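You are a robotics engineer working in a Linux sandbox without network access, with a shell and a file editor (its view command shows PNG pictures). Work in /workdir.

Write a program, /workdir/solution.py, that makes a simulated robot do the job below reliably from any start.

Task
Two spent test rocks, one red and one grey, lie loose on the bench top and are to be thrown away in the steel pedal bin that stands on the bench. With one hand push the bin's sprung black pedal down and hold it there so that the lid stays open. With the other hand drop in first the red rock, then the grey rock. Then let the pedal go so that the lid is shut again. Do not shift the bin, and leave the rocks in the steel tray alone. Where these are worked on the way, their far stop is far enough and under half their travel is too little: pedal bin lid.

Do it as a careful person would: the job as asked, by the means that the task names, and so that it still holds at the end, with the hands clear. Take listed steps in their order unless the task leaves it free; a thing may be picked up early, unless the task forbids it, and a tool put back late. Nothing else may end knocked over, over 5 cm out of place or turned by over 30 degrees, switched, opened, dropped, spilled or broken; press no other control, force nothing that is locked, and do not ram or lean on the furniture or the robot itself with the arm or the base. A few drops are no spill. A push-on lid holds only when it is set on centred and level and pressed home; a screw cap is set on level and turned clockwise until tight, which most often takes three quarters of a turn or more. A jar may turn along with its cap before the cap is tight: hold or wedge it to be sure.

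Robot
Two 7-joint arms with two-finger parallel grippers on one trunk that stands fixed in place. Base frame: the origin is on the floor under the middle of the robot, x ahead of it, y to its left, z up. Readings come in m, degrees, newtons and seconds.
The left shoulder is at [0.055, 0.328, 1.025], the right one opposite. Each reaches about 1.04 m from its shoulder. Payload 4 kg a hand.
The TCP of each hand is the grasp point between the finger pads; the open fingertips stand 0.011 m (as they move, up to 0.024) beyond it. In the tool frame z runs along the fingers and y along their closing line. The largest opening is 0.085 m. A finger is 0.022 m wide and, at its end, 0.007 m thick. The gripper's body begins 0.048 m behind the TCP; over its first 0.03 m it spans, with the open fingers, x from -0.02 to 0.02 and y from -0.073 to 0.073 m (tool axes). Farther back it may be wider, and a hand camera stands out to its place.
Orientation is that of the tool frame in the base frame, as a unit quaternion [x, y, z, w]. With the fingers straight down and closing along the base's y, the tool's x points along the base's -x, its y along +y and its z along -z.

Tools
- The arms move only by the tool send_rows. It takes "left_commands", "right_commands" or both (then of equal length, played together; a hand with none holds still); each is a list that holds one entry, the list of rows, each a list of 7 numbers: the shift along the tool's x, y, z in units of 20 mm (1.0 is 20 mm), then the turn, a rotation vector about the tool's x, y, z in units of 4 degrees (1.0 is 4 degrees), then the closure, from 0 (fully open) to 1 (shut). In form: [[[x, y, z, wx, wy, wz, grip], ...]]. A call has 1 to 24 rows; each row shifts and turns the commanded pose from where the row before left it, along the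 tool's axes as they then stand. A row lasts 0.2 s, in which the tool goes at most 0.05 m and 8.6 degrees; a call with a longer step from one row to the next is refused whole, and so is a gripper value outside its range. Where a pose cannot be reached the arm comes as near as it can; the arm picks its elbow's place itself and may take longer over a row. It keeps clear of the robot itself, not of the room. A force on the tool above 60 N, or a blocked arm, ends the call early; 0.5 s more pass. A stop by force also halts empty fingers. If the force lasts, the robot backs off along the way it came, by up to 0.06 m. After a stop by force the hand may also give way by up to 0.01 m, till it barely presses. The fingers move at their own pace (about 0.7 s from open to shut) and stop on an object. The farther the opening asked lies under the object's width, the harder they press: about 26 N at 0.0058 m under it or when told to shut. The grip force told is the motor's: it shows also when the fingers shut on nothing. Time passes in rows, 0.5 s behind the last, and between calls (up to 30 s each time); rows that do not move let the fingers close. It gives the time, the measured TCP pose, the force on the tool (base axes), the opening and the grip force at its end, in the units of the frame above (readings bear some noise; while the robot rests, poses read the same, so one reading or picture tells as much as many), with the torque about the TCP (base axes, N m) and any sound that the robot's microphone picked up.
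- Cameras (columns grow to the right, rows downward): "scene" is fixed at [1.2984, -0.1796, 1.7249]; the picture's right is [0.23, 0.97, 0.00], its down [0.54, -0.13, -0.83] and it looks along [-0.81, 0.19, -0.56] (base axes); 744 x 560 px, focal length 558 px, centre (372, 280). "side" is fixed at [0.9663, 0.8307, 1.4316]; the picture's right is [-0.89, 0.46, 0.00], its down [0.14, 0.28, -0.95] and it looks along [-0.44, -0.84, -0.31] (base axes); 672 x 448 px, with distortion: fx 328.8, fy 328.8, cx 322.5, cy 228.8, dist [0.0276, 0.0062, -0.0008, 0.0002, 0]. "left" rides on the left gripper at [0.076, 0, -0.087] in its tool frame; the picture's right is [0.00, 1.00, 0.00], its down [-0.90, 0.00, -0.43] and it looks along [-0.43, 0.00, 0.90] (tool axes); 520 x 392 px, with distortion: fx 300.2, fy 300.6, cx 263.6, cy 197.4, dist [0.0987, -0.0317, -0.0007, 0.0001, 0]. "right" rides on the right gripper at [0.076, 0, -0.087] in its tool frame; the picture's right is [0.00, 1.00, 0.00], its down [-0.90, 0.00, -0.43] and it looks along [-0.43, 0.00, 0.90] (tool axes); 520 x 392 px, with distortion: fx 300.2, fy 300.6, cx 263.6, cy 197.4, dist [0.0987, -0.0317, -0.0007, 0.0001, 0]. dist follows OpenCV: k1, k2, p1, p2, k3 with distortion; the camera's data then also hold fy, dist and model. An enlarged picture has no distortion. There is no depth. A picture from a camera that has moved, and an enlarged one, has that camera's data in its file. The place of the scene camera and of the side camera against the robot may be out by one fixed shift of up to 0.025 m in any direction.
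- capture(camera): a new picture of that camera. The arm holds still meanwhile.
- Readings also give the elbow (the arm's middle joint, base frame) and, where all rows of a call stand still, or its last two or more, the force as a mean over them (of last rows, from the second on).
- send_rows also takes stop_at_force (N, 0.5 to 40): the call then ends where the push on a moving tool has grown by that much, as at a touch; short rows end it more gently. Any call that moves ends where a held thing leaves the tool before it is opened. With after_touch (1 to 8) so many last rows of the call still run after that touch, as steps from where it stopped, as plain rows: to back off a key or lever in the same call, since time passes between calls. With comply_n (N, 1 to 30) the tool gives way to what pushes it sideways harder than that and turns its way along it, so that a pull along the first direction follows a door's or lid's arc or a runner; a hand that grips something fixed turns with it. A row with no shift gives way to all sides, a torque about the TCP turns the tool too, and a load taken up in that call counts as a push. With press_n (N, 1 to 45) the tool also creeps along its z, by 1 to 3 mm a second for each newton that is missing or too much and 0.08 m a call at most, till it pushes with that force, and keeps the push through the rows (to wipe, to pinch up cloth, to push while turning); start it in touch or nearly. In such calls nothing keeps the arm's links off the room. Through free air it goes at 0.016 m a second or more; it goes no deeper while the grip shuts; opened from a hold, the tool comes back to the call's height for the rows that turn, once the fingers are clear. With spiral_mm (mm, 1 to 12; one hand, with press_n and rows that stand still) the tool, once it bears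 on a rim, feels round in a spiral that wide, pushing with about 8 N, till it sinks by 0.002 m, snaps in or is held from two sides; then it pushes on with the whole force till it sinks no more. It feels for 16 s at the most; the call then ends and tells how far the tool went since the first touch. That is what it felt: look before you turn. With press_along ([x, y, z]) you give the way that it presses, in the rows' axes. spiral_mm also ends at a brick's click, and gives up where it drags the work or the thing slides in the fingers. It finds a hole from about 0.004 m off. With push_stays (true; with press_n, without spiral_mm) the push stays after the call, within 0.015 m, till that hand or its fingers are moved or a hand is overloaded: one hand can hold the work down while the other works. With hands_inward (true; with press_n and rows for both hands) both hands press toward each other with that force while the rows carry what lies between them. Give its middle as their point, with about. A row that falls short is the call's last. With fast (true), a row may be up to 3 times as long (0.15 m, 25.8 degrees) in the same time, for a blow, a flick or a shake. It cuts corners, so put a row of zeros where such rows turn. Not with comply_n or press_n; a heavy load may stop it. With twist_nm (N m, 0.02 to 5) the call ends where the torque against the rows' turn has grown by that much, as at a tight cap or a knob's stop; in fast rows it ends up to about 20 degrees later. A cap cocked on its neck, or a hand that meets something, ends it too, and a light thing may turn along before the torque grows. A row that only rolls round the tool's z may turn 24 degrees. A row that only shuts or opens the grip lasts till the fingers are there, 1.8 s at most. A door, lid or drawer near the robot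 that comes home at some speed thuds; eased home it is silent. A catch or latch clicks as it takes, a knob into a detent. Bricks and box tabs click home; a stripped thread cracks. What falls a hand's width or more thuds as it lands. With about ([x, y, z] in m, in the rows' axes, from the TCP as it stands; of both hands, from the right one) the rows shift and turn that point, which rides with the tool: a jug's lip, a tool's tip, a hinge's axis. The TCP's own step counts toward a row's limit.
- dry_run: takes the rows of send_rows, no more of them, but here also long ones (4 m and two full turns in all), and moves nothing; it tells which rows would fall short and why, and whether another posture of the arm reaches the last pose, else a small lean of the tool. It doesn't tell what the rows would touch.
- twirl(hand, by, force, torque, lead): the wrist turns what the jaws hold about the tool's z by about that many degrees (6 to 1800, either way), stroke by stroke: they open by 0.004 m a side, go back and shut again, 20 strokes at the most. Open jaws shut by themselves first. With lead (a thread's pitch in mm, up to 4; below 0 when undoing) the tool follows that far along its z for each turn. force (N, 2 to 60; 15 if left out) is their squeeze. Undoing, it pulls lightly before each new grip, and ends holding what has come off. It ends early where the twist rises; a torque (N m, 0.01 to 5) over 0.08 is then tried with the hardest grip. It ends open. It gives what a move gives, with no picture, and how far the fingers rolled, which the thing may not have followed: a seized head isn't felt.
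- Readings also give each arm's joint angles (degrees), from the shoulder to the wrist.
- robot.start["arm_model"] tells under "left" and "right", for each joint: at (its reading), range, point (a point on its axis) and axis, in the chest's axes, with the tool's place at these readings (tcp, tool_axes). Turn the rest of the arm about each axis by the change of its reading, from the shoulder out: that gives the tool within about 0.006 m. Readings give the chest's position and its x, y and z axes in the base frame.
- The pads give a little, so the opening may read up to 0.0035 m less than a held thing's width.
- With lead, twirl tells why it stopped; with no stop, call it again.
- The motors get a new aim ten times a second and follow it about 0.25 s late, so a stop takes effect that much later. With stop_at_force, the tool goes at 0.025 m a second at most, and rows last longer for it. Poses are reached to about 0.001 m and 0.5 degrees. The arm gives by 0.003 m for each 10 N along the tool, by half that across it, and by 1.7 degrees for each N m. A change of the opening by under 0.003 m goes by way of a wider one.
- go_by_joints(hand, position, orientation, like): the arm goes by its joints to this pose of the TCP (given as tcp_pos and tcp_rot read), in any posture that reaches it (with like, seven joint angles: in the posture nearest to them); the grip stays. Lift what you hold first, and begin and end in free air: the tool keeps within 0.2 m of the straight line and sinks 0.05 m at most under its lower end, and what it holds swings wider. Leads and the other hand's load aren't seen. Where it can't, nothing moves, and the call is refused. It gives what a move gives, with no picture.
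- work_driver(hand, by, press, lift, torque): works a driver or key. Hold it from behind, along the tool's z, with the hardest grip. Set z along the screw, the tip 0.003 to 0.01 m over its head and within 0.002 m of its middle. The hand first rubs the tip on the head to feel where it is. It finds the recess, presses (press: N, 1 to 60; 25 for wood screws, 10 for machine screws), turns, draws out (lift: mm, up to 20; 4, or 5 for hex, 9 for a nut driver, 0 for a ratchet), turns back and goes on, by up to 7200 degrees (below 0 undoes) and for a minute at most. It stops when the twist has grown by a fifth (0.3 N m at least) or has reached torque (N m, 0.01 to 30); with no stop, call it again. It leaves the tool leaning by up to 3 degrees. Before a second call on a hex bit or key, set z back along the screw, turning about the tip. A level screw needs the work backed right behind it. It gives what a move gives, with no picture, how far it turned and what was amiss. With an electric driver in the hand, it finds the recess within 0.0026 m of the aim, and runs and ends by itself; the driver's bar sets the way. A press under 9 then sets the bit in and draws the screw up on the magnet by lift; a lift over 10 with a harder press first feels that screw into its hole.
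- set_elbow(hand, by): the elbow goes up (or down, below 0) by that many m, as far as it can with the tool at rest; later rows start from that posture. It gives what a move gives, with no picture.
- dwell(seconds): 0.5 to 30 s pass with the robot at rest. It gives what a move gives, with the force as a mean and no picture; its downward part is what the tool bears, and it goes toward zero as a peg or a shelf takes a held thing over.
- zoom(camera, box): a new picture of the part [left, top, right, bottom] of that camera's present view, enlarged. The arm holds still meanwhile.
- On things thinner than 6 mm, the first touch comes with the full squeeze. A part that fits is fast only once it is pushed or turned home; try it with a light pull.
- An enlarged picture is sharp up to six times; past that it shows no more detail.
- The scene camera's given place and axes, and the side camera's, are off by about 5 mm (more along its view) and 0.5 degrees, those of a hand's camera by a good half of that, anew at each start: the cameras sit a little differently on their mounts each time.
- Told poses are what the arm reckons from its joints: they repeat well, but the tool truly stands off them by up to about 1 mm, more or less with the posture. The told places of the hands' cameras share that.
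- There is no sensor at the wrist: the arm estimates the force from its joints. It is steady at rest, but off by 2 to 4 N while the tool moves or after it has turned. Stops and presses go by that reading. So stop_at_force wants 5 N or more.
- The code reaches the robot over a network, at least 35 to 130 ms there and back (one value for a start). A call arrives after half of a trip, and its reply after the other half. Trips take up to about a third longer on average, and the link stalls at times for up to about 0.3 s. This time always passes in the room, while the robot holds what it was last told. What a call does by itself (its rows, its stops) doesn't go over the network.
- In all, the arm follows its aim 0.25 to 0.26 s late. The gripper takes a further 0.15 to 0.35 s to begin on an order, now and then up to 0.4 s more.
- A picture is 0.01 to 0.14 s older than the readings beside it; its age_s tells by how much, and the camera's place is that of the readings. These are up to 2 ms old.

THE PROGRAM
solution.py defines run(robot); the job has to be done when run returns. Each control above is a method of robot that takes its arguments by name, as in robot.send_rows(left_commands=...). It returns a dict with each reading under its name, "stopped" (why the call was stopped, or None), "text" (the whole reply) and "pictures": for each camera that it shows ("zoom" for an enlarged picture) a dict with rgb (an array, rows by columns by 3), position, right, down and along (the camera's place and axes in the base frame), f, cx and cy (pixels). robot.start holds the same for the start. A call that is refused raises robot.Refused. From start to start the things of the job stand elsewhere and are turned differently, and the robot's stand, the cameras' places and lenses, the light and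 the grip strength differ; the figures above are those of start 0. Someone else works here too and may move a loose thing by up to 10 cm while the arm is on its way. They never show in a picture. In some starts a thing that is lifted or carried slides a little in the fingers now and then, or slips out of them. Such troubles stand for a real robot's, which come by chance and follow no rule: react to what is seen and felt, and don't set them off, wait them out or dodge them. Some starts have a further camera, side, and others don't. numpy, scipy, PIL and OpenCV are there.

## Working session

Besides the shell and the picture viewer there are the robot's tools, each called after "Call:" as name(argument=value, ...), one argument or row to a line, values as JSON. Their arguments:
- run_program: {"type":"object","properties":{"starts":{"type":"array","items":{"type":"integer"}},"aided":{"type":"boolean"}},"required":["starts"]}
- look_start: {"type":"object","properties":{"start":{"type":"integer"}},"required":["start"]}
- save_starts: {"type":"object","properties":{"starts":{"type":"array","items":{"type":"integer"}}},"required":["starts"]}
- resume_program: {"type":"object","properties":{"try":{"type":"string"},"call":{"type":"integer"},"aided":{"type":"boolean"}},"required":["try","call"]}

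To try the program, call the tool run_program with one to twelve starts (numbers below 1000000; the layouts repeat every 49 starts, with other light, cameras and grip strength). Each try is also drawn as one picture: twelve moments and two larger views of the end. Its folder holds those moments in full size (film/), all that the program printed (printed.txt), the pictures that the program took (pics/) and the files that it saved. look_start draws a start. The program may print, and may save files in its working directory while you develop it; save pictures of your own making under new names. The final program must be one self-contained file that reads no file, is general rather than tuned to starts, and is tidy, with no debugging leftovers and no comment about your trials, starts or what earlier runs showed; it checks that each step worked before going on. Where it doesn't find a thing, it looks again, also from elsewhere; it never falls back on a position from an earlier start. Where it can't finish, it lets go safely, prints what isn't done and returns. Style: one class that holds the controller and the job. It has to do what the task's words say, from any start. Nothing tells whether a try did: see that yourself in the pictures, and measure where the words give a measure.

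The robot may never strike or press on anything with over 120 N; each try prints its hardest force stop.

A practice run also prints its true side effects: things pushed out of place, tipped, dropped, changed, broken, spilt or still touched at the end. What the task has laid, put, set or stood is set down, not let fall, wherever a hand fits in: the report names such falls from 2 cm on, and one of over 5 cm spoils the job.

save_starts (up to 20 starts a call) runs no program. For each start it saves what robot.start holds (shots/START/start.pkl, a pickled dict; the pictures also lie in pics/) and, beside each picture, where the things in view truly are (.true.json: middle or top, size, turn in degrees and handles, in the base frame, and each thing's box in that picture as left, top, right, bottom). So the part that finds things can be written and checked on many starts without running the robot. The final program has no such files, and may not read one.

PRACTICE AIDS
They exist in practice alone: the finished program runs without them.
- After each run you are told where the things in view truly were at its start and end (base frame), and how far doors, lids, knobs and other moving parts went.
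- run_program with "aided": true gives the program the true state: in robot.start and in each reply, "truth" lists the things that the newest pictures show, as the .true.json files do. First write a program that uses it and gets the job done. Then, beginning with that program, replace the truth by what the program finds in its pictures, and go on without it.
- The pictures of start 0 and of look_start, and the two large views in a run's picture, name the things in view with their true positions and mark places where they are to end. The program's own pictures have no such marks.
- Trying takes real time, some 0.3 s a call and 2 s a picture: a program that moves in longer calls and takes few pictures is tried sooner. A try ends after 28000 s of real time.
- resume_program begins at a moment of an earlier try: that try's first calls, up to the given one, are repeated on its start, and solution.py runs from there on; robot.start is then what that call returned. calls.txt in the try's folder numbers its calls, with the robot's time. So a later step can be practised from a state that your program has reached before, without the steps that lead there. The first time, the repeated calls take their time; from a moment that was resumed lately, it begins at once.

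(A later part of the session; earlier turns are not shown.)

```bash
cd /workdir && cat solution.py | sed -n 520,1000p
```

```text
        return ndimage.map_coordinates(self.clutter, cells, order=1, mode="nearest") + above

    # ---------------------------------------------------------------- choosing poses

    def search(self, hand, world, bounds, describe, effort=1):
        """Evolve a straight stroke of the tool that the arm can make with room to spare.

        describe maps rows of parameters within the bounds to the stroke's points, the tool's
        frame and a cost. The stroke's first point is the one to be reached through free air.
        """
        low, high = np.array(bounds, float).T
        limits = self.chain[hand]["range"]
        near = self.joints(hand)
        count, kept, brood = 900 * effort, 24 * effort, 8
        genes = self.random.uniform(low, high, (count, len(low)))
        seeds = near + self.random.normal(size=(count, 7)) * self.random.uniform(0, 1.8, (count, 1))
        seeds = np.clip(seeds, *limits.T)
        best = None
        for spread in np.geomspace(0.2, 0.012, 11):
            points, frames, cost = describe(genes)
            posture, miss = self.inverse(hand, points[0], frames, seeds, 22 if best is None else 9)
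            stroke = [posture]
            for point in points[1:]:
                posture, missed = self.inverse(hand, point, frames, posture, 5)
                stroke.append(posture)
                miss = np.maximum(miss, missed)
            stroke = np.stack(stroke, 1)
            gap = np.full(len(genes), -0.2)
            close = np.flatnonzero(miss < 0.06)
            if len(close):
                gaps = self.gap(hand, stroke[close].reshape(-1, 7), world).reshape(len(close), -1)
                gap[close] = np.minimum(gaps.min(1), 0.75 * gaps[:, 0] + 1.6 * LEAST_GAP)
            slack = np.minimum(stroke - limits[:, 0], limits[:, 1] - stroke).min(1)
            cost = (cost + 0.04 * np.exp(-np.maximum(gap, 0) / 0.018) + 2 * np.maximum(-gap, 0)
                    + 4 * miss + 0.05 * (miss > 0.001)
                    + 0.25 * (np.maximum(0.25 - slack, 0) ** 2).sum(1)
                    + 0.03 * np.maximum(0.5 - stroke[:, :, 3].min(1), 0)
                    + 0.01 * np.maximum(np.abs(stroke[:, -1] - stroke[:, 0]).max(1) - 0.4, 0)
                    + 0.0015 * np.linalg.norm(stroke[:, 0] - near, axis=1))
            tried = (cost, genes, stroke, np.where(miss > 0.001, -1.0, gap))
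            best = tried if best is None else [np.concatenate(pair) for pair in zip(best, tried)]
            order = np.argsort(best[0])[:kept]
            best = [column[order] for column in best]
            size = spread * self.random.uniform(0.2, 1.5, (kept * brood, 1))
            genes = np.repeat(best[1], brood, 0)
            genes = np.clip(genes + size * (high - low) * self.random.normal(size=genes.shape) / 2, low, high)
            seeds = np.repeat(best[2][:, 0], brood, 0)
            seeds = np.clip(seeds + 3 * size * self.random.normal(size=seeds.shape), *limits.T)
        points, _, _ = describe(best[1][:1])
        return {"cost": best[0][0], "genes": best[1][0], "postures": best[2][0], "gap": best[3][0],
                "points": [point[0] for point in points], "world": world, "bin": self.bin}

    def plan_tread(self, hand, opening, effort=1, **changes):
        """A stroke that brings the lowest fingertip over the pedal and takes it down."""
        def describe(genes):
            out, across, azimuth, tilt, roll = genes.T
            frames = aim_down(azimuth + self.bin[2] + np.pi, tilt, roll)
            spot = from_bin_frame(np.c_[out, across, np.full(len(out), PEDAL_Z)], self.bin)
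            touch = spot - lowest_tip(frames, opening)
            over = touch + 0.025 * UP
            cost = (0.005 * ((out - PEDAL_MIDDLE) / 0.011) ** 2 + 0.005 * (across / 0.034) ** 2
                    + 0.012 * np.maximum(tilt - 0.7, 0)
                    + (opening > 0) * (0.01 + 0.2 * np.maximum(0.3 - np.abs(frames[:, 2, 1]), 0)))
            return [over + 0.02 * UP - 0.07 * frames[..., 2], over, touch - PEDAL_TRAVEL * UP], frames, cost

        world = self.world(hand, lid=LID_SWING, opening=opening, touching="pedal", **changes)
        bounds = [(0.148, 0.168), (-0.037, 0.037), (-2.5, 2.5), (0.1, 1.4), (-4.0, 4.0)]
        return self.search(hand, world, bounds, describe, effort)

    def plan_pick(self, hand, rock, effort=1, **changes):
        """A stroke that takes the open fingers down round the rock, across a narrow part of it."""
        def describe(genes):
            closing, lean, roll = genes.T
            frames = aim_down(closing - np.pi / 2, lean, 0 * lean) @ Rotation.from_rotvec(
                roll[:, None] * [1.0, 0.0, 0.0]).as_matrix()
            along = frames[..., 2]
            overhang = 0.011 * np.abs(frames[:, 2, 0]) + 0.027 * np.abs(frames[:, 2, 1])
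            beyond = np.minimum((ROCK_Z - BENCH_Z - 0.001 - overhang) / -along[:, 2], 0.012)
            deeper = 0.015 * np.maximum(np.abs(lean) - 0.4, 0)  # leaning pads cover less of the rock
            grasp = (grip_point(rock, closing) + (beyond[:, None] - fingertip_reach(0.04)) * along
                     + deeper[:, None] * unit(along * [1, 1, 0]))
            cost = (1.5 * (width_across(rock, closing) - rock["widths"].min())
                    + 0.02 * lean ** 2 + 0.008 * np.maximum(lean, 0) + 0.5 * roll ** 2)
            return [grasp - 0.11 * along, grasp - 0.05 * along, grasp], frames, cost

        world = self.world(hand, opening=ROCK_OPENING, loaded=False, touching="rock", **changes)
        world["rocks"] = [other for other in world["rocks"] if other is not rock]
        return self.search(hand, world, [(-4.0, 4.0), (-0.95, 0.95), (-0.12, 0.12)], describe, effort)

    def plan_drop(self, hand, effort=1, **changes):
        """A stroke that takes the held rock into the open bin's mouth."""
        def describe(genes):
            x, y, depth, azimuth, tilt, roll, steep, swerve = genes.T
            frames = aim_down(azimuth, tilt, roll)
            inside = np.c_[self.bin[0] + x, self.bin[1] + y, RIM_Z - depth] - 0.012 * frames[..., 2]
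            back = unit(steep[:, None] * UP + swerve[:, None] * heading(azimuth + np.pi / 2) - frames[..., 2])
            cost = (0.15 * (0.05 - depth) + 0.004 * tilt + 0.2 * np.maximum(np.abs(frames[:, 2, 1]) - 0.4, 0)
                    + np.interp(np.hypot(x, y), (0.045, 0.078, 0.12), (0.0, 0.008, 0.12)))
            length = np.clip((depth + 0.06) / np.maximum(back[:, 2], 0.01), 0.06, 0.12)[:, None]
            return [inside + share * length * back for share in (1, 0.75, 0.5, 0.25, 0)], frames, cost

        world = self.world(hand, lid=LID_OPEN, opening=DROP_OPENING, loaded=True, **changes)
        bounds = [(-0.08, 0.08), (-0.08, 0.08), (-0.07, 0.05), (-3.2, 3.2), (0.0, 1.9), (-4.0, 4.0),
                  (0.0, 1.0), (-0.7, 0.7)]
        return self.search(hand, world, bounds, describe, effort)

    def plan_rim(self, hand, effort=1):
        """A stroke that brings the shut fingertips down to 20 mm over the open bin's rim."""
        def describe(genes):
            side, azimuth, tilt, roll = genes.T
            frames = aim_down(azimuth, tilt, roll)
            spot = np.r_[self.bin[:2], RIM_Z] + (MOUTH_RADIUS + BIN_RADIUS) / 2 * heading(side)
            touch = spot - lowest_tip(frames, 0.0)
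            return [touch + 0.06 * UP, touch + 0.02 * UP], frames, 0.01 * tilt

        bounds = [(-4.0, 4.0), (-3.2, 3.2), (0.0, 1.3), (-4.0, 4.0)]
        return self.search(hand, self.world(hand, opening=0.0), bounds, describe, effort)

    def plan_aside(self, hand, **changes):
        """A roomy pose near the present one; a held rock stays low over the bench."""
        here = self.pose(hand)[0]

        def describe(genes):
            places, (azimuth, tilt, roll) = here + genes[:, :3], genes[:, 3:].T
            cost = 0.015 * np.linalg.norm(genes[:, :3], axis=1) + 0.004 * tilt
            if self.carrier == hand:
                cost += 0.3 * np.maximum(0.12 - self.edge_distance(places), 0) + 0.03 * places[:, 2]
            return [places], aim_down(azimuth, tilt, roll), cost

        bounds = [(-0.3, 0.3), (-0.4, 0.4), (-0.2, 0.3), (-3.2, 3.2), (0.0, 1.0), (-4.0, 4.0)]
        return self.search(hand, self.world(hand, **changes), bounds, describe)

    def plan_look(self, hand, target, direction, distance):
        """A pose from which the hand's camera sees the target, along direction if it can."""
        place, frame = (self.robot.start[hand + key] for key in ("_tcp_pos", "_tcp_rot"))
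        frame, camera = Rotation.from_quat(frame).as_matrix(), self.robot.start["pictures"][hand]
        mount = (np.array(camera["position"]) - place) @ frame
        tool_in_camera = np.array([camera[axis] for axis in ("right", "down", "along")]) @ frame

        def describe(genes):
            azimuth, tilt, roll, reach, pitch, yaw = genes.T
            sight = aim_down(azimuth, tilt, roll)
            swing = Rotation.from_rotvec(np.c_[pitch, yaw, 0 * yaw]).as_matrix()
            frames = sight @ swing @ tool_in_camera
            eyes = target - reach[:, None] * sight[..., 2]
            cost = (0.12 * (1 - sight[..., 2] @ unit(direction)) + 0.6 * (reach - distance) ** 2
                    + 0.05 * (pitch ** 2 + yaw ** 2)
                    + sum(0.03 * behind_bin(eyes, target, self.bin, radius) for radius in (0.125, 0.14)))
            return [eyes - frames @ mount], frames, cost

        bounds = [(-3.2, 3.2), (0, 1.1), (-4, 4), (0.7 * distance, 1.4 * distance), (-0.3, 0.1), (-0.2, 0.2)]
        return self.search(hand, self.world(hand), bounds, describe)

    # ---------------------------------------------------------------- finding ways

    @staticmethod
    def between(start, end):
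        """Postures on the straight way between two, so close that no ball jumps 15 mm."""
        length = np.abs(end - start) @ [1.0, 1.0, 0.6, 0.6, 0.35, 0.35, 0.1]
        return np.linspace(start, end, int(length / 0.015) + 2)

    def route(self, hand, start, goal, world):
        """Postures that lead from start to goal with as much room as can be had, or None.

        Where it can, a held rock stays over the bench and goes no higher than it has to.
        """
        ends = np.array([start, goal])
        end_gaps = self.gap(hand, ends, world) - 0.003
        end_places = self.forward(hand, ends)[0]
        margin, ceiling = min(0.06, *(self.edge_distance(end_places) - 0.005)), end_places[:, 2].max() + 0.05
        for wish, over_bench, tries in ((0.05, True, 150), (0.03, True, 300), (0.015, True, 400),
                                        (0.015, False, 600), (0.004, False, 900)):
            def free(postures):
                away = np.linalg.norm(postures[:, None] - ends, axis=2)
                good = self.gap(hand, postures, world) >= np.minimum(wish, (end_gaps + wish * away).min(1))
                if over_bench and world["loaded"]:
                    places = self.forward(hand, postures)[0]
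                    good &= (self.edge_distance(places) >= margin) & (places[:, 2] < ceiling)
                return good

            path = self.connect(hand, start, goal, free, tries)
            if path is not None:
                return self.shorten(path, free)
        return None

    def connect(self, hand, start, goal, free, tries):
        """Grow a tree of free postures from each end until the two meet."""
        if free(self.between(start, goal)).all():
            return [start, goal]
        low, high = self.chain[hand]["range"].T

        def grow(tree, aim):
            nodes, parents = tree
            parent = np.linalg.norm(np.array(nodes) - aim, axis=1).argmin()
            way = self.between(nodes[parent], aim)
            for first in range(1, len(way), 40):
                good = free(way[first:first + 40])
                count = len(good) if good.all() else good.argmin()
                if count:
                    nodes.append(way[first + count - 1])
                    parents.append(parent)
                    parent = len(nodes) - 1
                if not good.all():
                    return parent, False
            return parent, True

        def branch(tree, node):
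            return [] if node is None else branch(tree, tree[1][node]) + [tree[0][node]]

        trees = [([start], [None]), ([goal], [None])]
        for turn in range(tries):
            side = turn % 2
            nodes = trees[side][0]
            if turn % 4 < 2:
                around = nodes[self.random.integers(len(nodes))]
            else:
                around = start + self.random.uniform() * (goal - start)
            aim = around + self.random.normal(size=7) * self.random.uniform(0.05, 0.5 + turn / tries)
            tips = [0, 0]
            tips[side], _ = grow(trees[side], np.clip(aim, low + 0.1, high - 0.1))
            tips[1 - side], met = grow(trees[1 - side], nodes[tips[side]])
            if met:
                return branch(trees[0], tips[0]) + branch(trees[1], tips[1])[-2::-1]
        return None

    def shorten(self, path, free):
        """Cut the corners of a path, and leave out the postures that it can do without."""
        for _ in range(60 if len(path) > 2 else 0):
            first, last = np.sort(self.random.choice(len(path) - 1, 2, replace=False))
            cut = [path[i] + self.random.uniform() * (path[i + 1] - path[i]) for i in (first, last)]
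            if free(self.between(*cut)).all():
                path = path[:first + 1] + cut + path[last + 1:]
        kept, here = [path[0]], 0
        while here < len(path) - 1:
            here = next(there for there in range(len(path) - 1, here, -1)
                        if there == here + 1 or free(self.between(path[here], path[there])).all())
            kept.append(path[here])
        return kept

    def edge_distance(self, points):
        """How far inside the bench top's outline the points lie."""
        if self.inland is None:
            return np.zeros(points.shape[:-1])
        cells = np.moveaxis((points - MAP_ORIGIN)[..., :2] / CELL, -1, 0)
        return ndimage.map_coordinates(self.inland, cells, order=1, mode="nearest")

    # ---------------------------------------------------------------- moving

    def command(self, control, **arguments):
        """Call one of the robot's controls, keep its readings and notice a rock that has gone."""
        reply = getattr(self.robot, control)(**arguments)
        self.state = {**self.state, **reply}
        if self.carrier and reply["stopped"]:
            self.state = {**self.state, **self.robot.dwell(seconds=1.0)}
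        if self.carrier and self.state[self.carrier + "_gripper_width"] < 0.02:
            self.opening[self.carrier], self.carrier = 0.0, None
        elif self.carrier:
            self.heard_fall = False
        if not self.carrier and "thud" in reply["text"] + self.state["text"]:
            self.heard_fall = True
        return reply

    def closure(self, hand):
        """The gripper's command that keeps its opening, or its hold on a rock."""
        return 1.0 if self.carrier == hand else float(np.clip(1 - self.opening[hand] / WIDE_OPEN, 0, 1))

    def shift(self, hand, step, speed, **options):
        """Move the tool in a straight line by step. True if nothing stopped it."""
        count = max(1, int(np.ceil(np.linalg.norm(step) / (0.2 * speed))))
        row = (step @ self.pose(hand)[1] / count / 0.02).tolist() + [0.0, 0.0, 0.0]
        while count > 0:
            rows = [row + [self.closure(hand)]] * min(count, 24)
            if self.command("send_rows", **{hand + "_commands": [rows]}, **options)["stopped"]:
                return False
            count -= 24
        return True

    def slide(self, hand, place, speed, **options):
        """Move the tool in a straight line to place. True if it got there."""
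        return (self.shift(hand, place - self.pose(hand)[0], speed, **options)
                and np.linalg.norm(place - self.pose(hand)[0]) < 0.006)

    def set_opening(self, hand, opening):
        """Open or shut the fingers, and wait for them."""
        self.opening[hand] = opening
        self.command("send_rows", **{hand + "_commands": [[[0.0] * 6 + [self.closure(hand)]] * 4]})
        return self.state[hand + "_gripper_width"]

    def legs(self, hand, start, end, world):
        """Split a straight way in joint space into legs that the robot follows as they are."""
        roomy = self.gap(hand, self.between(start, end), world).min() > 0.04
        for count in range(int(np.abs(end - start).max() / (1.0 if roomy else 0.45)) + 1, 20):
            postures = np.linspace(start, end, 2 * count + 1)
            places = self.forward(hand, postures)[0]
            bow = places[1::2] - (places[:-1:2] + places[2::2]) / 2
            if np.linalg.norm(bow, axis=1).max() < 0.06 and bow[:, 2].min() > -0.02:
                break
        return postures[2::2]

    def travel(self, hand, goal):
        """Take the arm through free air to the posture goal. False if it didn't get there."""
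        carrier = self.carrier
        for _ in range(5):
            world = self.world(hand)
            path = self.route(hand, self.joints(hand), goal, world)
            if path is None:
                continue
            postures = [posture for start, end in zip(path, path[1:])
                        for posture in self.legs(hand, start, end, world)]
            if all(self.go_to(hand, posture) and self.carrier == carrier for posture in postures):
                return True
            if self.carrier != carrier:
                return False
        return False

    def go_to(self, hand, posture):
        """One leg by the joints. The arm has its own liking for the elbow, which is made up for."""
        places, frames, points, _ = self.forward(hand, posture[None])
        like = posture
        for _ in range(2):
            try:
                reply = self.command("go_by_joints", hand=hand, position=places[0].tolist(),
                                     orientation=Rotation.from_matrix(frames[0]).as_quat().tolist(),
                                     like=np.degrees(like).tolist())
            except self.robot.Refused:
                return False
            miss = self.joints(hand) - posture
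            stray = np.linalg.norm(self.forward(hand, self.joints(hand)[None])[2][0, 3] - points[0, 3])
            if reply["stopped"] or stray > 0.07 or np.abs(miss).max() > 0.6:
                return False
            if stray < 0.012:
                break
            like = like - miss
        return True

    # ---------------------------------------------------------------- looking

    def look(self, camera):
        """A new view from this camera."""
        picture = self.robot.capture(camera=camera)["pictures"][camera]
        balls = np.vstack([POST] + [self.standing_arm(hand) for hand in HANDS])
        balls[:, 3] += 0.001 if camera in HANDS else 0.015
        view = {**make_view(picture, balls), "camera": camera}
        if camera in self.tint:
            label_pixels(view, self.tint[camera])
        return view

    def look_at(self, hands, target, direction, distance):
        """Take the best placed of these hands' cameras to where it sees the target, and look."""
        plans = {hand: self.plan_look(hand, target, direction, distance) for hand in hands}
        hand = min(hands, key=lambda hand: plans[hand]["cost"])
        if plans[hand]["gap"] > 0.02 and self.travel(hand, plans[hand]["postures"][0]):
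            return [self.look(hand)]
        return []

    def lift_cameras(self, rise, turn):
        """Lift both hands straight up and turn them by a rotation vector in the base frame."""
        count, commands = 10, {}
        for hand in HANDS:
            frame, step = self.pose(hand)[1], np.array(turn) / count
            rows = []
            for _ in range(count):
                rows.append([*(rise / count * UP @ frame / 0.02).tolist(),
                             *(np.degrees(step @ frame) / 4).tolist(), self.closure(hand)])
                frame = Rotation.from_rotvec(step).as_matrix() @ frame
            commands[hand + "_commands"] = [rows]
        self.command("send_rows", **commands)

    def go_to_lookout(self, *hands):
        """Take the hands back to where they first looked from. False if one didn't get there."""
        return all([np.abs(self.joints(hand) - self.lookout[hand]).max() < 0.1
                    or self.travel(hand, self.lookout[hand]) for hand in hands])

    def spot_bin(self, views):
        """Where the bin's black foot and rim show best in the views, and by what lead."""
        step = 0.006
        centres = np.stack(np.meshgrid(np.arange(0.2, 1.05, step), np.arange(-0.9, 0.9, step),
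                                       indexing="ij"), -1)
        bands = (((0.125, 0.787), (0.142, BENCH_Z), (0.122, 0.818)),
                 ((0.125, 1.113), (0.122, 1.096), (0.112, 1.134)))
        score = sum(ndimage.maximum_filter(black_band_score(view, centres, band),
                                           3 if view["camera"] in HANDS else 11)
                    for view in views for band in bands)
        score = ndimage.gaussian_filter(score, 1)
        centre = centres.reshape(-1, 2)[score.argmax()]
        return centre, score.max() - score[np.linalg.norm(centres - centre, axis=-1) > 0.09].max()

    def turn_bin(self, centre):
        """The pose near the centre at which the bin's pedal shows best."""
        offsets = np.linspace(-0.012, 0.012, 5)
        poses = np.stack(np.meshgrid(centre[0] + offsets, centre[1] + offsets,
                                     np.radians(np.arange(-180, 180, 4))), -1).reshape(-1, 3)
        return poses[sum(bin_score(view, poses, 0.009) for view in self.views).argmax()]

    def fit_bin(self, pose):
        """Refine the bin's pose on the edges in the hand cameras' views; near views count most."""
        pedal = from_bin_frame(np.array([PEDAL_MIDDLE, 0.0, PEDAL_Z]), pose)
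        for margin in (0.009, 0.006, 0.004, 0.003):
            poses = pose + margin * self.random.normal(size=(300, 3)) * [0.8, 0.8, 6.0]
            score = sum(bin_score(view, poses, margin) / np.sum((view["position"] - pedal) ** 2)
                        for view in self.views)
            pose = poses[np.argsort(score)[-12:]].mean(0)
        return pose

    def in_sight(self, view, points):
        """Pixels of the points, and whether the line of sight passes clear of the bin and its pedal."""
        pixels, seen = project(view, points)
        eye = view["position"]
        seen &= ~behind_bin(eye, landing(eye, points, BENCH_Z), self.bin, 0.132, 1.16)
        return pixels, seen & (pedal_distance(landing(eye, points, PEDAL_Z - 0.005), self.bin) > 0.01)

    def outline_bench(self):
        """Find the bench top's outline, and the floor beyond it."""
        for hand in HANDS:
            views = [view for view in self.views if view["camera"] == hand]
            self.tint[hand] = bench_tint(views, self.bin)
            for view in views:
                label_pixels(view, self.tint[hand])
        grid = level_grid(MAP_ORIGIN[:2], MAP_ORIGIN[:2] + CELL * np.array(MAP_SHAPE[:2]), CELL, BENCH_Z)
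        bench, grey, count = np.zeros((3,) + MAP_SHAPE[:2])
        for view in self.views:
            pixels, seen = self.in_sight(view, grid)
            bench += seen * sample(view["bench"], pixels)
            grey += seen * sample(view["grey"], pixels)
            count += seen
        top = ndimage.binary_opening(bench > 0.6 * count + 0.2, np.ones((3, 3)))
        labels, _ = ndimage.label(top)
        sizes = np.bincount(labels[top])
        cells = grid[top & (sizes[labels] > 0.2 * sizes.max()), :2].astype(np.float32)
        corners = cv2.approxPolyDP(cv2.convexHull(cells), 1.2 * CELL, True)[:, 0]
        sides = np.roll(corners, -1, 0) - corners
        inward = unit(sides[:, ::-1] * [-1, 1])
        front = (np.linalg.norm(sides, axis=1) * ((corners * inward).sum(1) > 0)).argmax()
        depth, along = (grid[..., :2] - corners[front]) @ inward[front], grid[..., :2] @ unit(sides[front])
        ends = corners @ unit(sides[front])
        self.inland = np.min([depth, along - ends.min(), ends.max() - along], 0) + CELL / 2
        self.floor = (depth < CELL) | (self.inland < 2 * CELL) & ndimage.binary_closing(
            top | (grey > 0.5 * count), np.ones((5, 5)))

    def measure_rock(self, view, name, near):
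        """The rock's middle and its shape, if the view shows a blob there that can be it."""
        step = 0.0012
        grid = level_grid(near[:2] - 0.07, near[:2] + 0.07, step, ROCK_Z)
        likeness = rock_likeness(view, *self.in_sight(view, grid), step)[name]
        mask = cv2.GaussianBlur(likeness, (0, 0), 1.5) > 0.45
        labels, count = ndimage.label(ndimage.binary_opening(ndimage.binary_fill_holes(mask), iterations=3))
        overlap = np.bincount(labels[np.linalg.norm(grid - near, axis=-1) < 0.015], minlength=count + 1)[1:]
        if not overlap.any():
            return None
        points = grid[labels == overlap.argmax() + 1]
        filled = len(points) * step ** 2 / cv2.contourArea(cv2.convexHull(points[:, :2].astype(np.float32)))
        sight = near - view["position"]
        away, stretch = unit(sight * [1, 1, 0]), np.hypot(1, 0.55 * np.hypot(*sight[:2]) / sight[2])
        as_from_above = points - (1 - 1 / stretch) * np.outer(points @ away, away)
        widths = np.ptp(as_from_above @ heading(WIDTH_TURNS).T, axis=0)
        if not (0.018 < widths.min() < 0.054 and 0.034 < widths.max() < 0.07 and filled > 0.88):
            return None
        return {"place": points.mean(0), "widths": widths,
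                "chords": longest_chords(as_from_above - as_from_above.mean(0))}

    def find_rock(self, name, views):
        """The rock of this colour as the views show it, or None."""
        step, score, count = 0.004, 0, 0
        grid = level_grid((0.1, -0.95), (1.05, 0.95), step, ROCK_Z)
        core, ring = (0, 0.015 / step), (0.032 / step, 0.046 / step)
        for view in views:
            pixels, valid = self.in_sight(view, grid)
            likeness = rock_likeness(view, pixels, valid, step)[name]
            whole = ring_mean(valid, *core) > 0.85
            valid &= self.edge_distance(landing(view["position"], grid, BENCH_Z)) > 0
            bare = valid * sample(view["bench"], pixels) * (1 - likeness)
            alone = ring_mean(bare, *ring) / (ring_mean(valid, *ring) + 0.03)
            score, count = score + whole * ring_mean(likeness, *core) * alone ** 2, count + whole
        reach = np.min([np.linalg.norm(grid - self.chain[hand]["point"][1], axis=-1) for hand in HANDS], 0)
        score *= (reach < 0.94) * (self.edge_distance(grid) > -CELL) / (count + 0.7)
        if self.clutter is not None:
            score *= self.clutter_distance(grid) > 0.01
        for _ in range(4):
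            best = np.unravel_index(score.argmax(), score.shape)
            if score[best] < 0.25:
                break
```

```bash
cd /workdir && cat solution.py | sed -n 1000,1470p
```

```text
                break
            ranked = sorted(views, key=lambda view: unit(grid[best] - view["position"])[2])
            rocks = [rock for view in ranked if (rock := self.measure_rock(view, name, grid[best]))]
            if len(rocks) >= 0.4 * count[best]:
                return {**rocks[0], "place": np.median([rock["place"] for rock in rocks], 0)}
            score[np.linalg.norm(grid - grid[best], axis=-1) < 0.04] = 0
        return None

    def map_clutter(self):
        """Carve the space over the bench with every line of sight that ends on bare bench."""
        levels = BENCH_Z + np.arange(0, CLUTTER_HEIGHT, CELL)
        base = level_grid(MAP_ORIGIN[:2], MAP_ORIGIN[:2] + CELL * np.array(MAP_SHAPE[:2]), CELL, 0.0)
        voxels = base[:, :, None] + levels[:, None] * UP
        free, full = np.zeros((2,) + voxels.shape[:-1])
        for view in self.views:
            eye = view["position"]
            ends = landing(eye, voxels, BENCH_Z)
            pixels, seen = self.in_sight(view, ends)
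            seen &= self.edge_distance(ends) > 2 * CELL
            for rock in self.rocks.values():
                seen &= unit(voxels - eye) @ unit(rock["place"] - eye) < np.cos(
                    (ROCK_RADIUS + 0.008) / np.linalg.norm(rock["place"] - eye))
            bare = sample(cv2.erode(view["bench"], np.ones((5, 5))), pixels) > 0.5
            free, full = free + seen * bare, full + seen * ~bare
        clear = (free[..., 0] >= np.maximum(0.5 * full[..., 0], 1)) | self.floor
        clear |= np.linalg.norm(base[..., :2] - self.bin[:2], axis=-1) < 0.15
        clear |= pedal_distance(base, self.bin) < 0.025
        for rock in self.rocks.values():
            clear |= np.linalg.norm((base - rock["place"])[..., :2], axis=-1) < ROCK_RADIUS + 0.012
        footprint = ndimage.binary_opening(~clear, np.ones((4, 4)))
        overhang = ndimage.binary_dilation(footprint, iterations=4)
        taken = (free < 0.26 * full + 0.1) & ((full >= 3) & overhang[..., None] | footprint[..., None])
        height = np.max(taken * np.arange(1, len(levels) + 1), -1)
        solid = np.arange(MAP_SHAPE[2]) < height[..., None]
        self.clutter = CELL * (ndimage.distance_transform_edt(~solid) - 0.3)

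    def lid_is_open(self, *cameras):
        """Whether the cameras see the black inside of the bin; None if they aren't placed to tell."""
        spots = np.vstack([radius * heading(np.linspace(-1.9, 1.9, 20)) for radius in (0.03, 0.06, 0.09)])
        spots = from_bin_frame(spots + RIM_Z * UP, self.bin)
        black = []
        for view in map(self.look, cameras):
            pixels, seen = project(view, spots)
            sight_lines = np.linspace(view["position"], spots, 120)
            seen &= bin_distance(sight_lines, self.bin, LID_OPEN, False).min(0) > 0.005
            black.extend(sample(view["light"], pixels)[seen] < BLACK)
            if len(black) > 15 and np.mean(black) > 0.15:
                return True
        return False if len(black) > 15 else None

    def find_bin(self):
        """Find the bin from afar, then look round it until its pedal has been seen from close by."""
        views = [self.look(camera) for camera in self.robot.start["pictures"]]
        for swivel in (0.5, -1.0, 0.5, None):
            centre, lead = self.spot_bin(views)
            if lead > 1.0:
                break
            if swivel is None:
                raise RuntimeError("the bin was not found")
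            self.lift_cameras(0.01, swivel * UP)
            views += [self.look(hand) for hand in HANDS]
        self.views = [view for view in views if view["camera"] in HANDS]
        self.bin = np.r_[centre, np.pi]
        foot, away = np.r_[centre, BENCH_Z], unit(np.r_[centre, 0.0])
        axes = np.array([away, np.cross(UP, away)])
        for hand in HANDS:
            self.go_to_lookout(OTHER[hand])
            for offset, slant in SIGHTS[hand]:
                self.views += self.look_at([hand], foot + offset @ axes, slant @ axes - UP, 0.53)
        ring = np.c_[np.tile(centre, (24, 1)), np.radians(np.arange(0, 360, 15))]
        for attempt in range(6):
            self.bin = self.fit_bin(self.turn_bin(centre))
            match = max(pedal_score(view, self.bin[None], 0.006)[0][0] for view in self.views)
            if attempt and match > 0.7:
                return
            cover = sum(pedal_score(view, ring, 0.006)[1] for view in self.views)
            outward = heading(self.bin[2] if attempt % 2 == 0 and match > 0.4 else ring[cover.argmin(), 2])
            self.views += self.look_at(HANDS, foot + PEDAL_END * outward, -0.5 * outward - UP, 0.42)
        raise RuntimeError("the pedal was not found")

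    def search_for(self, name, hands):
        """Look for a rock where it was last, then over all of the bench within reach."""
        around = self.last_place.get(name, np.r_[self.bin[:2], ROCK_Z]) * [1, 1, 0] + ROCK_Z * UP
        spots = level_grid((0.2, -0.9), (1.0, 0.9), 0.04, ROCK_Z).reshape(-1, 3)
        spots = spots[(self.edge_distance(spots) > 0) & (self.clutter_distance(spots + 0.2 * UP) > 0)
                      & (np.linalg.norm((spots - self.bin)[:, :2], axis=1) > BIN_RADIUS + 0.02)]
        effort, views = np.linalg.norm(spots - around, axis=1), []
        for _ in range(10):
            spot = spots[effort.argmin()]
            effort += 0.25 * (np.linalg.norm(spots - spot, axis=1) < 0.08)
            for view in self.look_at(hands, spot, 0.35 * unit(np.r_[self.bin[:2], ROCK_Z] - spot) - UP, 0.45):
                effort += 0.4 * self.in_sight(view, spots)[1]
                views.append(view)
                rock = self.find_rock(name, views[-1:])
                if rock:
                    self.rocks[name] = rock
                    return views
        return []

    def survey(self):
        """Find the bin and both rocks, and map what else stands on the bench."""
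        self.find_bin()
        self.clutter = None
        self.outline_bench()
        self.rocks = {name: rock for name in self.to_do if (rock := self.find_rock(name, self.views))}
        for name in self.to_do:
            if name not in self.rocks:
                self.views += self.search_for(name, HANDS)
            if name not in self.rocks:
                raise RuntimeError(f"the {name} rock was not found")
        self.map_clutter()

    # ---------------------------------------------------------------- the pedal

    def best_of(self, planner, *arguments, **changes):
        """The planner's best stroke, searched for harder while it is cramped but within reach."""
        plans = []
        for effort in (1, 2, 3):
            plans.append(planner(*arguments, effort=effort, **changes))
            if plans[-1]["gap"] >= GOOD_GAP or plans[-1]["cost"] > 0.5:
                break
        return min(plans, key=lambda plan: plan["cost"])

    def tread_options(self, hand, opening):
        """Strokes for this hand on the pedal, each rated with the work that it leaves to the other.

        The first takes no heed of the other arm; the second keeps out of its best postures.
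        """
        other, later = OTHER[hand], [self.rocks[name] for name in self.to_do[1:]]

        def work(arm, rocks):
            return [self.best_of(self.plan_drop, other, arm=arm)] + [
                self.best_of(self.plan_pick, other, rock, arm=arm, lid=LID_OPEN, rocks=[]) for rock in rocks]

        unhindered = work(self.standing_arm(hand)[-SHOULDER_BALLS:], later)
        postures = np.vstack([plan["postures"][[0, -1]] for plan in unhindered])
        for arm in (self.standing_arm(other)[-SHOULDER_BALLS:],
                    self.standing_arm(other, postures, ROCK_OPENING)):
            tread = self.best_of(self.plan_tread, hand, opening, arm=arm, rocks=later)
            if tread["gap"] < LEAST_GAP:
                return
            drop, *picks = plans = work(self.standing_arm(hand, tread["postures"][-1], opening), later)
            if drop["gap"] >= LEAST_GAP:
                yield {"hand": hand, "plan": tread, "gap": min(plan["gap"] for plan in [tread] + plans),
                       "cost": tread["cost"] + drop["cost"] + sum(min(pick["cost"], 0.2) for pick in picks)}

    def can_pick(self, hand):
        """Whether this hand gets at each rock on the bench, with the other arm out of its way."""
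        shoulder = self.standing_arm(OTHER[hand])[-SHOULDER_BALLS:]
        return all(self.best_of(self.plan_pick, hand, rock, arm=shoulder)["gap"] >= LEAST_GAP
                   for rock in self.rocks.values())

    def choose_tread(self, hands):
        """Choose the hand and the stroke for the pedal that leave most room for the whole job."""
        hands, options = [hand for hand in hands if self.can_pick(OTHER[hand])], []
        for opening in TREAD_OPENINGS:
            for option in (option for hand in hands for option in self.tread_options(hand, opening)):
                options.append(option)
                if option["gap"] >= GOOD_GAP:
                    break
            if any(option["plan"]["gap"] >= FAIR_GAP for option in options):
                break
        if not options:
            raise RuntimeError("the pedal, the rocks and the bin's mouth can't all be reached")
        best = min(options, key=lambda option: (option["gap"] < FAIR_GAP, option["cost"]))
        self.treader, self.picker = best["hand"], OTHER[best["hand"]]
        return best["plan"]

    def step_aside(self, hand, **changes):
        """Move the hand out of the way, if it is near to what the changes bring."""
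        if self.gap(hand, self.joints(hand)[None], self.world(hand, **changes))[0] > 0.04:
            return True
        plan = self.plan_aside(hand, **changes)
        return plan["gap"] > GOOD_GAP and self.travel(hand, plan["postures"][0])

    def keep_pedal_down(self):
        """Press on in small steps until the pedal bears on its stop, at the height it should."""
        hand = self.treader
        for _ in range(14):
            height, force = self.pose(hand)[0][2] - self.treading[-1][2], self.state[hand + "_ft_force"][2]
            if height < -0.009:
                break
            if force > PEDAL_FORCE and height < 0.005:
                return
            if force > 2.5 * PEDAL_FORCE or not self.shift(hand, -max(0.002, height / 2) * UP, 0.01):
                break
        raise RuntimeError("the pedal could not be held down")

    def check_pedal(self, view):
        """Correct the bin's pose by a close view of its pedal, unless something stands before that."""
        pedal = from_bin_frame(np.array([PEDAL_MIDDLE, 0.0, PEDAL_Z]), self.bin)
        if self.clutter_distance(np.linspace(view["position"], pedal, 30)).min() < 0.008:
            return
        self.views.append(view)
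        self.bin = self.fit_bin(self.bin)
        match, share = pedal_score(view, self.bin[None], 0.006)
        if share[0] > 0.4 and match[0] < 0.2 * share[0]:
            raise RuntimeError("the pedal is no longer where it was seen")

    def tread(self, plan):
        """Push the pedal down with the fingertips and hold it there."""
        hand = self.treader
        self.set_opening(hand, plan["world"]["opening"])
        way = np.vstack([np.linspace(self.joints(hand), plan["postures"][0], 4), plan["postures"][-1]])
        if not (self.step_aside(self.picker, arm=self.standing_arm(hand, way), lid=LID_SWING)
                and self.travel(hand, plan["postures"][0])):
            raise RuntimeError("the hand did not get to the pedal")
        self.check_pedal(self.look(hand))
        aim = plan["points"][-1]
        offset = from_bin_frame(into_bin_frame(aim, plan["bin"]), self.bin) - aim
        start, over, bottom = (point + offset for point in plan["points"])
        if not self.slide(hand, over, 0.025, stop_at_force=TOUCH_FORCE):
            self.slide(hand, start, 0.05)
            raise RuntimeError("the way to the pedal is blocked")
        self.treading = start, over, bottom
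        self.shift(hand, bottom - over, 0.015, stop_at_force=2.2 * PEDAL_FORCE)
        self.keep_pedal_down()

    def steady_bin(self):
        """If a rock has set the bin rocking, lay the free fingertips on its rim until it stands still."""
        hand = self.picker
        for _ in range(3):
            pushes = [self.command("dwell", seconds=0.5)[self.treader + "_ft_force"][2] for _ in range(10)]
            if np.abs(np.diff(pushes)).mean() < WAVER:
                return
            self.set_opening(hand, 0.0)
            plan = self.best_of(self.plan_rim, hand)
            if plan["gap"] < FAIR_GAP or not self.travel(hand, plan["postures"][0]):
                return
            self.slide(hand, plan["points"][-1] - 0.028 * UP, 0.0125, stop_at_force=TOUCH_FORCE)
            self.shift(hand, -0.003 * UP, 0.005)
            self.command("dwell", seconds=4.0)
            self.slide(hand, plan["points"][0], 0.025)
            self.keep_pedal_down()

    def let_pedal_go(self):
        """Ease the pedal up so that the lid comes home softly, and draw the hand back."""
        hand, (start, over, bottom) = self.treader, self.treading
        for _ in range(3):
            if self.step_aside(self.picker, lid=LID_SWING):
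                break
        on_pedal = self.pose(hand)[0][2] > bottom[2] - 0.008
        for _ in range(10):
            rest = bottom[2] + PEDAL_TRAVEL + 0.002 - self.pose(hand)[0][2]
            if on_pedal and rest > 0:
                rise, speed = (rest - 0.009, 0.01) if rest > 0.012 else (0.0045, 0.001)
                on_pedal = self.shift(hand, rise * UP, speed)
        self.treading = None
        if on_pedal:
            self.slide(hand, over, 0.05)
        else:  # a fingertip beside the pedal may be caught under its edge
            self.shift(hand, -0.03 * self.pose(hand)[1][:, 2], 0.025, stop_at_force=TOUCH_FORCE)
        self.slide(hand, start, 0.08)

    # ---------------------------------------------------------------- the rocks

    def fetch(self, name):
        """Pick a rock up off the bench. False if it can't be found or got at as things stand."""
        hand = self.picker
        for _ in range(6):
            if self.treading:
                self.keep_pedal_down()
            self.set_opening(hand, ROCK_OPENING)
            if name not in self.rocks and not self.search_for(name, [hand]):
                return False
            plan = self.best_of(self.plan_pick, hand, self.rocks[name])
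            needed = FAIR_GAP if self.treading else LEAST_GAP
            if plan["gap"] < needed or not self.travel(hand, plan["postures"][0]):
                return False
            if self.pinch(name, plan):
                return True
        return False

    def pinch(self, name, plan):
        """Go down on the rock, looking on the way whether it still lies there, grip it and lift it."""
        hand, planned, closing = self.picker, self.rocks.pop(name), plan["genes"][0]
        self.last_place[name] = planned["place"]
        for point in plan["points"][1:]:
            rock = self.find_rock(name, [self.look(hand)]) or (planned if self.misses % 3 == 2 else None)
            if rock is None or np.linalg.norm(rock["place"] - planned["place"]) > 0.016:
                break
            aim = point + grip_point(rock, closing) - grip_point(planned, closing)
            if not self.slide(hand, aim, 0.025, stop_at_force=TOUCH_FORCE):
                break
        else:
            seen = width_across(rock, closing)
            firm = max(seen - 0.01 - 0.003 * self.misses, 0.021)  # a narrower hold has only caught a corner
            if self.set_opening(hand, firm - 0.006) > firm:
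                self.carrier, self.pickup = hand, plan
                self.set_opening(hand, 0.0)
            else:
                self.set_opening(hand, ROCK_OPENING)
        self.slide(hand, plan["points"][0], 0.06)
        if rock and not self.carrier:
            self.rocks[name] = rock
        self.misses = 0 if self.carrier else self.misses + 1
        return self.carrier == hand

    def put_back(self):
        """Set the held rock down where it was picked up."""
        hand, plan = self.carrier, self.pickup
        if self.travel(hand, plan["postures"][0]):
            self.slide(hand, plan["points"][-1], 0.025, stop_at_force=TOUCH_FORCE)
            self.carrier = None
            self.set_opening(hand, ROCK_OPENING)
            self.slide(hand, plan["points"][0], 0.06)

    def drop(self, name):
        """Carry the held rock into the bin's mouth and let it go. False if it fell elsewhere."""
        hand = self.picker
        plan = self.best_of(self.plan_drop, hand)
        if plan["gap"] < LEAST_GAP:
            raise RuntimeError("the bin's mouth is out of reach")
        entered = self.travel(hand, plan["postures"][0])
        if entered:
            self.keep_pedal_down()
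            if self.lid_is_open(hand, "scene") is False:
                raise RuntimeError("the lid did not open")
            self.slide(hand, plan["points"][-1], 0.025, stop_at_force=TOUCH_FORCE)
        place, frame = self.pose(hand)
        self.last_place[name] = place = place + 0.012 * frame[:, 2]
        off_centre = np.linalg.norm(place[:2] - self.bin[:2])
        if entered and self.carrier and off_centre < 0.088:
            self.carrier = None
            self.set_opening(hand, DROP_OPENING)
            if not self.heard_fall:
                self.set_opening(hand, WIDE_OPEN)
        if entered:
            self.slide(hand, plan["points"][0], 0.05)
        if self.carrier or off_centre > BIN_RADIUS + 0.05:
            return False
        if self.heard_fall and off_centre < 0.088:
            return True
        self.keep_pedal_down()
        if self.search_for(name, [hand]):
            return False
        print(f"The {name} rock left the hand at the bin's mouth and is nowhere on the bench.")
        return True

    def barred(self, name, plan):
        """Whether this stroke on the pedal and the picking of this rock get in each other's way."""
        world = {**plan["world"], "rocks": [self.rocks[name]]}
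        if self.gap(self.treader, plan["postures"], world).min() < min(plan["gap"], GOOD_GAP) - 0.001:
            return True
        arm = self.standing_arm(self.treader, plan["postures"][-1], world["opening"])
        return self.plan_pick(self.picker, self.rocks[name], arm=arm, lid=LID_OPEN)["cost"] > 0.025

    def dispose(self, name, plan):
        """Get one rock into the bin. It is picked up first only where the treading arm would bar it."""
        early = plan is not None and self.barred(name, plan)
        for _ in range(12):
            if not self.treading and (self.carrier or not early):
                self.tread(plan or self.choose_tread([self.treader]))
                plan = None
            elif self.carrier:
                if self.drop(name):
                    return
            elif not self.fetch(name):
                if not self.treading:
                    raise RuntimeError(f"the {name} rock could not be picked up")
                self.let_pedal_go()
                self.go_to_lookout(self.treader)
                early = True
        raise RuntimeError(f"the {name} rock did not go in after several attempts")

    # ---------------------------------------------------------------- the job

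    def stand_down(self):
        """Let the pedal go, set down a rock that is still held, and take both hands clear."""
        if self.treading:
            self.let_pedal_go()
        if self.carrier:
            self.go_to_lookout(self.treader)
            self.put_back()
        if self.bin is not None and not self.go_to_lookout(self.picker, self.treader):
            self.go_to_lookout(self.picker, self.treader)

    def report(self):
        """Say what isn't done. The lid is looked at from the front if no camera can tell as it is."""
        if self.to_do:
            print("Not done: not in the bin:", ", ".join(f"the {name} rock" for name in self.to_do))
            return
        lid_open = self.lid_is_open("scene", *HANDS)
        if lid_open is None:
            self.look_at(HANDS, np.r_[self.bin[:2], RIM_Z], -0.4 * heading(self.bin[2]) - UP, 0.4)
            lid_open = self.lid_is_open(*HANDS)
            self.go_to_lookout(*HANDS)
        print({False: "Done: both rocks are in the bin and its lid is shut.",
               True: "Not done: both rocks are in the bin, but its lid has not shut.",
               None: "Both rocks are in the bin and the pedal is let go; the lid is out of sight."}[lid_open])

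    def do_job(self):
        """Survey the bench and throw the rocks away; after a setback, begin afresh with what is left."""
        self.lift_cameras(0.17, (0.0, -0.3, 0.0))
        self.lookout = {hand: self.joints(hand) for hand in HANDS}
        for _ in range(4):
            try:
                self.survey()
                plan = self.choose_tread(HANDS)
                while self.to_do:
                    self.dispose(self.to_do[0], plan)
                    self.to_do, plan = self.to_do[1:], None
                    self.steady_bin()
            except Exception as reason:  # whatever went wrong, the hands have to let go safely
                print(f"Setback: {reason}.")
            self.stand_down()
            if self.carrier or not self.to_do:
                break
        self.report()


def run(robot):
    RockDisposal(robot).do_job()


import pickle, time, traceback, sys
LOG=open('log.txt','w')
def fmt(x):
    if isinstance(x,dict):
        if 'gap' in x: return 'gap %.3f cost %.3f genes %s'%(x['gap'],x['cost'],np.round(x['genes'],3).tolist())
        if 'place' in x: return 'rock %s'%np.round(x['place'][:2],3).tolist()
        return 'view' if 'rgb' in x else 'dict'
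    if isinstance(x,np.ndarray): return str(np.round(x,3).tolist()) if x.size<8 else 'arr'
    if isinstance(x,(list,tuple)): return '['+', '.join(fmt(y) for y in x[:6])+']'
    if isinstance(x,float): return '%.3f'%x
    return str(x)
class Dev(RockDisposal):
    depth=0;calls=0
    def note(self,*a): print('%6.1f %3d'%(self.state['t'],self.calls),'  '*self.depth+' '.join(map(str,a)),file=LOG,flush=True)
    def command(self,control,**k):
        try: r=super().command(control,**k)
        except self.robot.Refused as e: self.note('REFUSED',control,str(e)[:260],np.round(k.get('like',[0])).tolist(),'from',self.state.get(k.get('hand','')+'_joint angles'));raise
        self.calls+=1
        if control=='go_by_joints':
            q=np.array(r[k['hand']+'_joint angles']);d=q-k['like']
            if np.abs(d).max()>12: self.note('LIKE',np.round(k['like']).tolist(),'miss',np.round(d).tolist(),'elbow off %.3f'%np.linalg.norm(np.diff(self.forward(k['hand'],np.radians([q,k['like']]))[2][:,3],axis=0)))
        if control=='dwell' and k['seconds']==0.5:
            self.P=getattr(self,'P',[])+[r[self.treader+'_ft_force'][2]]
            if len(self.P)==10: self.note('WAVER %.2f'%np.abs(np.diff(self.P)).mean(),self.P);print('waver %.2f'%np.abs(np.diff(self.P)).mean());self.P=[]
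        extra=[l for l in r['text'].split('\n') if 'heard' in l]
        if r['stopped'] or extra:
            self.note('!!',control,r['stopped'],extra,[(np.round(r[h+'_tcp_pos'],3).tolist(),r[h+'_ft_force'],r[h+'_gripper_width']) for h in HANDS])
            if r['stopped']: print('STOP t=%.0f'%r['t'],str(r['stopped'])[:90])
        return r
    def look(self,camera):
        v=super().look(camera);self.calls+=1
        self.raw.append((camera,{k:v[k] for k in('rgb','position','right','down','along','f','fy','cx','cy','dist')},{k:x for k,x in self.state.items() if k not in('pictures','text','arm_model','truth')}))
        self.note('look',camera,'#%d'%(len(self.raw)-1));return v
def wrap(name):
    f=getattr(Dev,name)
    def g(self,*a,**k):
        big=name in('survey','find_bin','tread','fetch','pinch','drop','let_pedal_go','search_for','choose_tread','dispose','step_aside','stand_down','put_back','steady_bin')
        if big: self.note('>',name,*[fmt(x) for x in a if isinstance(x,str)])
        self.depth+=big
        try: r=f(self,*a,**k)
        except Exception as e: self.note('EXC',name,repr(e));raise
        finally: self.depth-=big
        if name not in('slide','travel','go_to') or not r: self.note(name,*[fmt(x) for x in a if isinstance(x,str)],k.get('effort',''),'->',fmt(r))
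        if name=='choose_tread': self.note('  gaps',np.round(self.gap(self.treader,r['postures'],self.world(self.treader,lid=LID_SWING,opening=r['world']['opening'],touching='pedal',arm=POST,rocks=[])),4),np.degrees(r['postures'][-1]).round(),self.treader,r['world']['opening'])
        if name=='fit_bin': self.note('  match',np.round(np.ravel(pedal_score(self.views[-1],r[None],0.006)),2))
        if name=='keep_pedal_down': self.note('  height %.4f'%(self.pose(self.treader)[0][2]-self.treading[-1][2]),self.state[self.treader+'_ft_force'])
        return r
    setattr(Dev,name,g)
for n in 'survey find_bin spot_bin fit_bin find_rock tread fetch pinch drop let_pedal_go search_for choose_tread dispose step_aside plan_tread plan_pick plan_drop plan_aside barred lid_is_open keep_pedal_down slide travel go_to set_opening stand_down put_back steady_bin plan_rim'.split(): wrap(n)
def run(robot):
    J=Dev(robot);J.raw=[]
    try: J.do_job()
    finally: pickle.dump((robot.start,J.raw),open('views.pkl','wb'))
```

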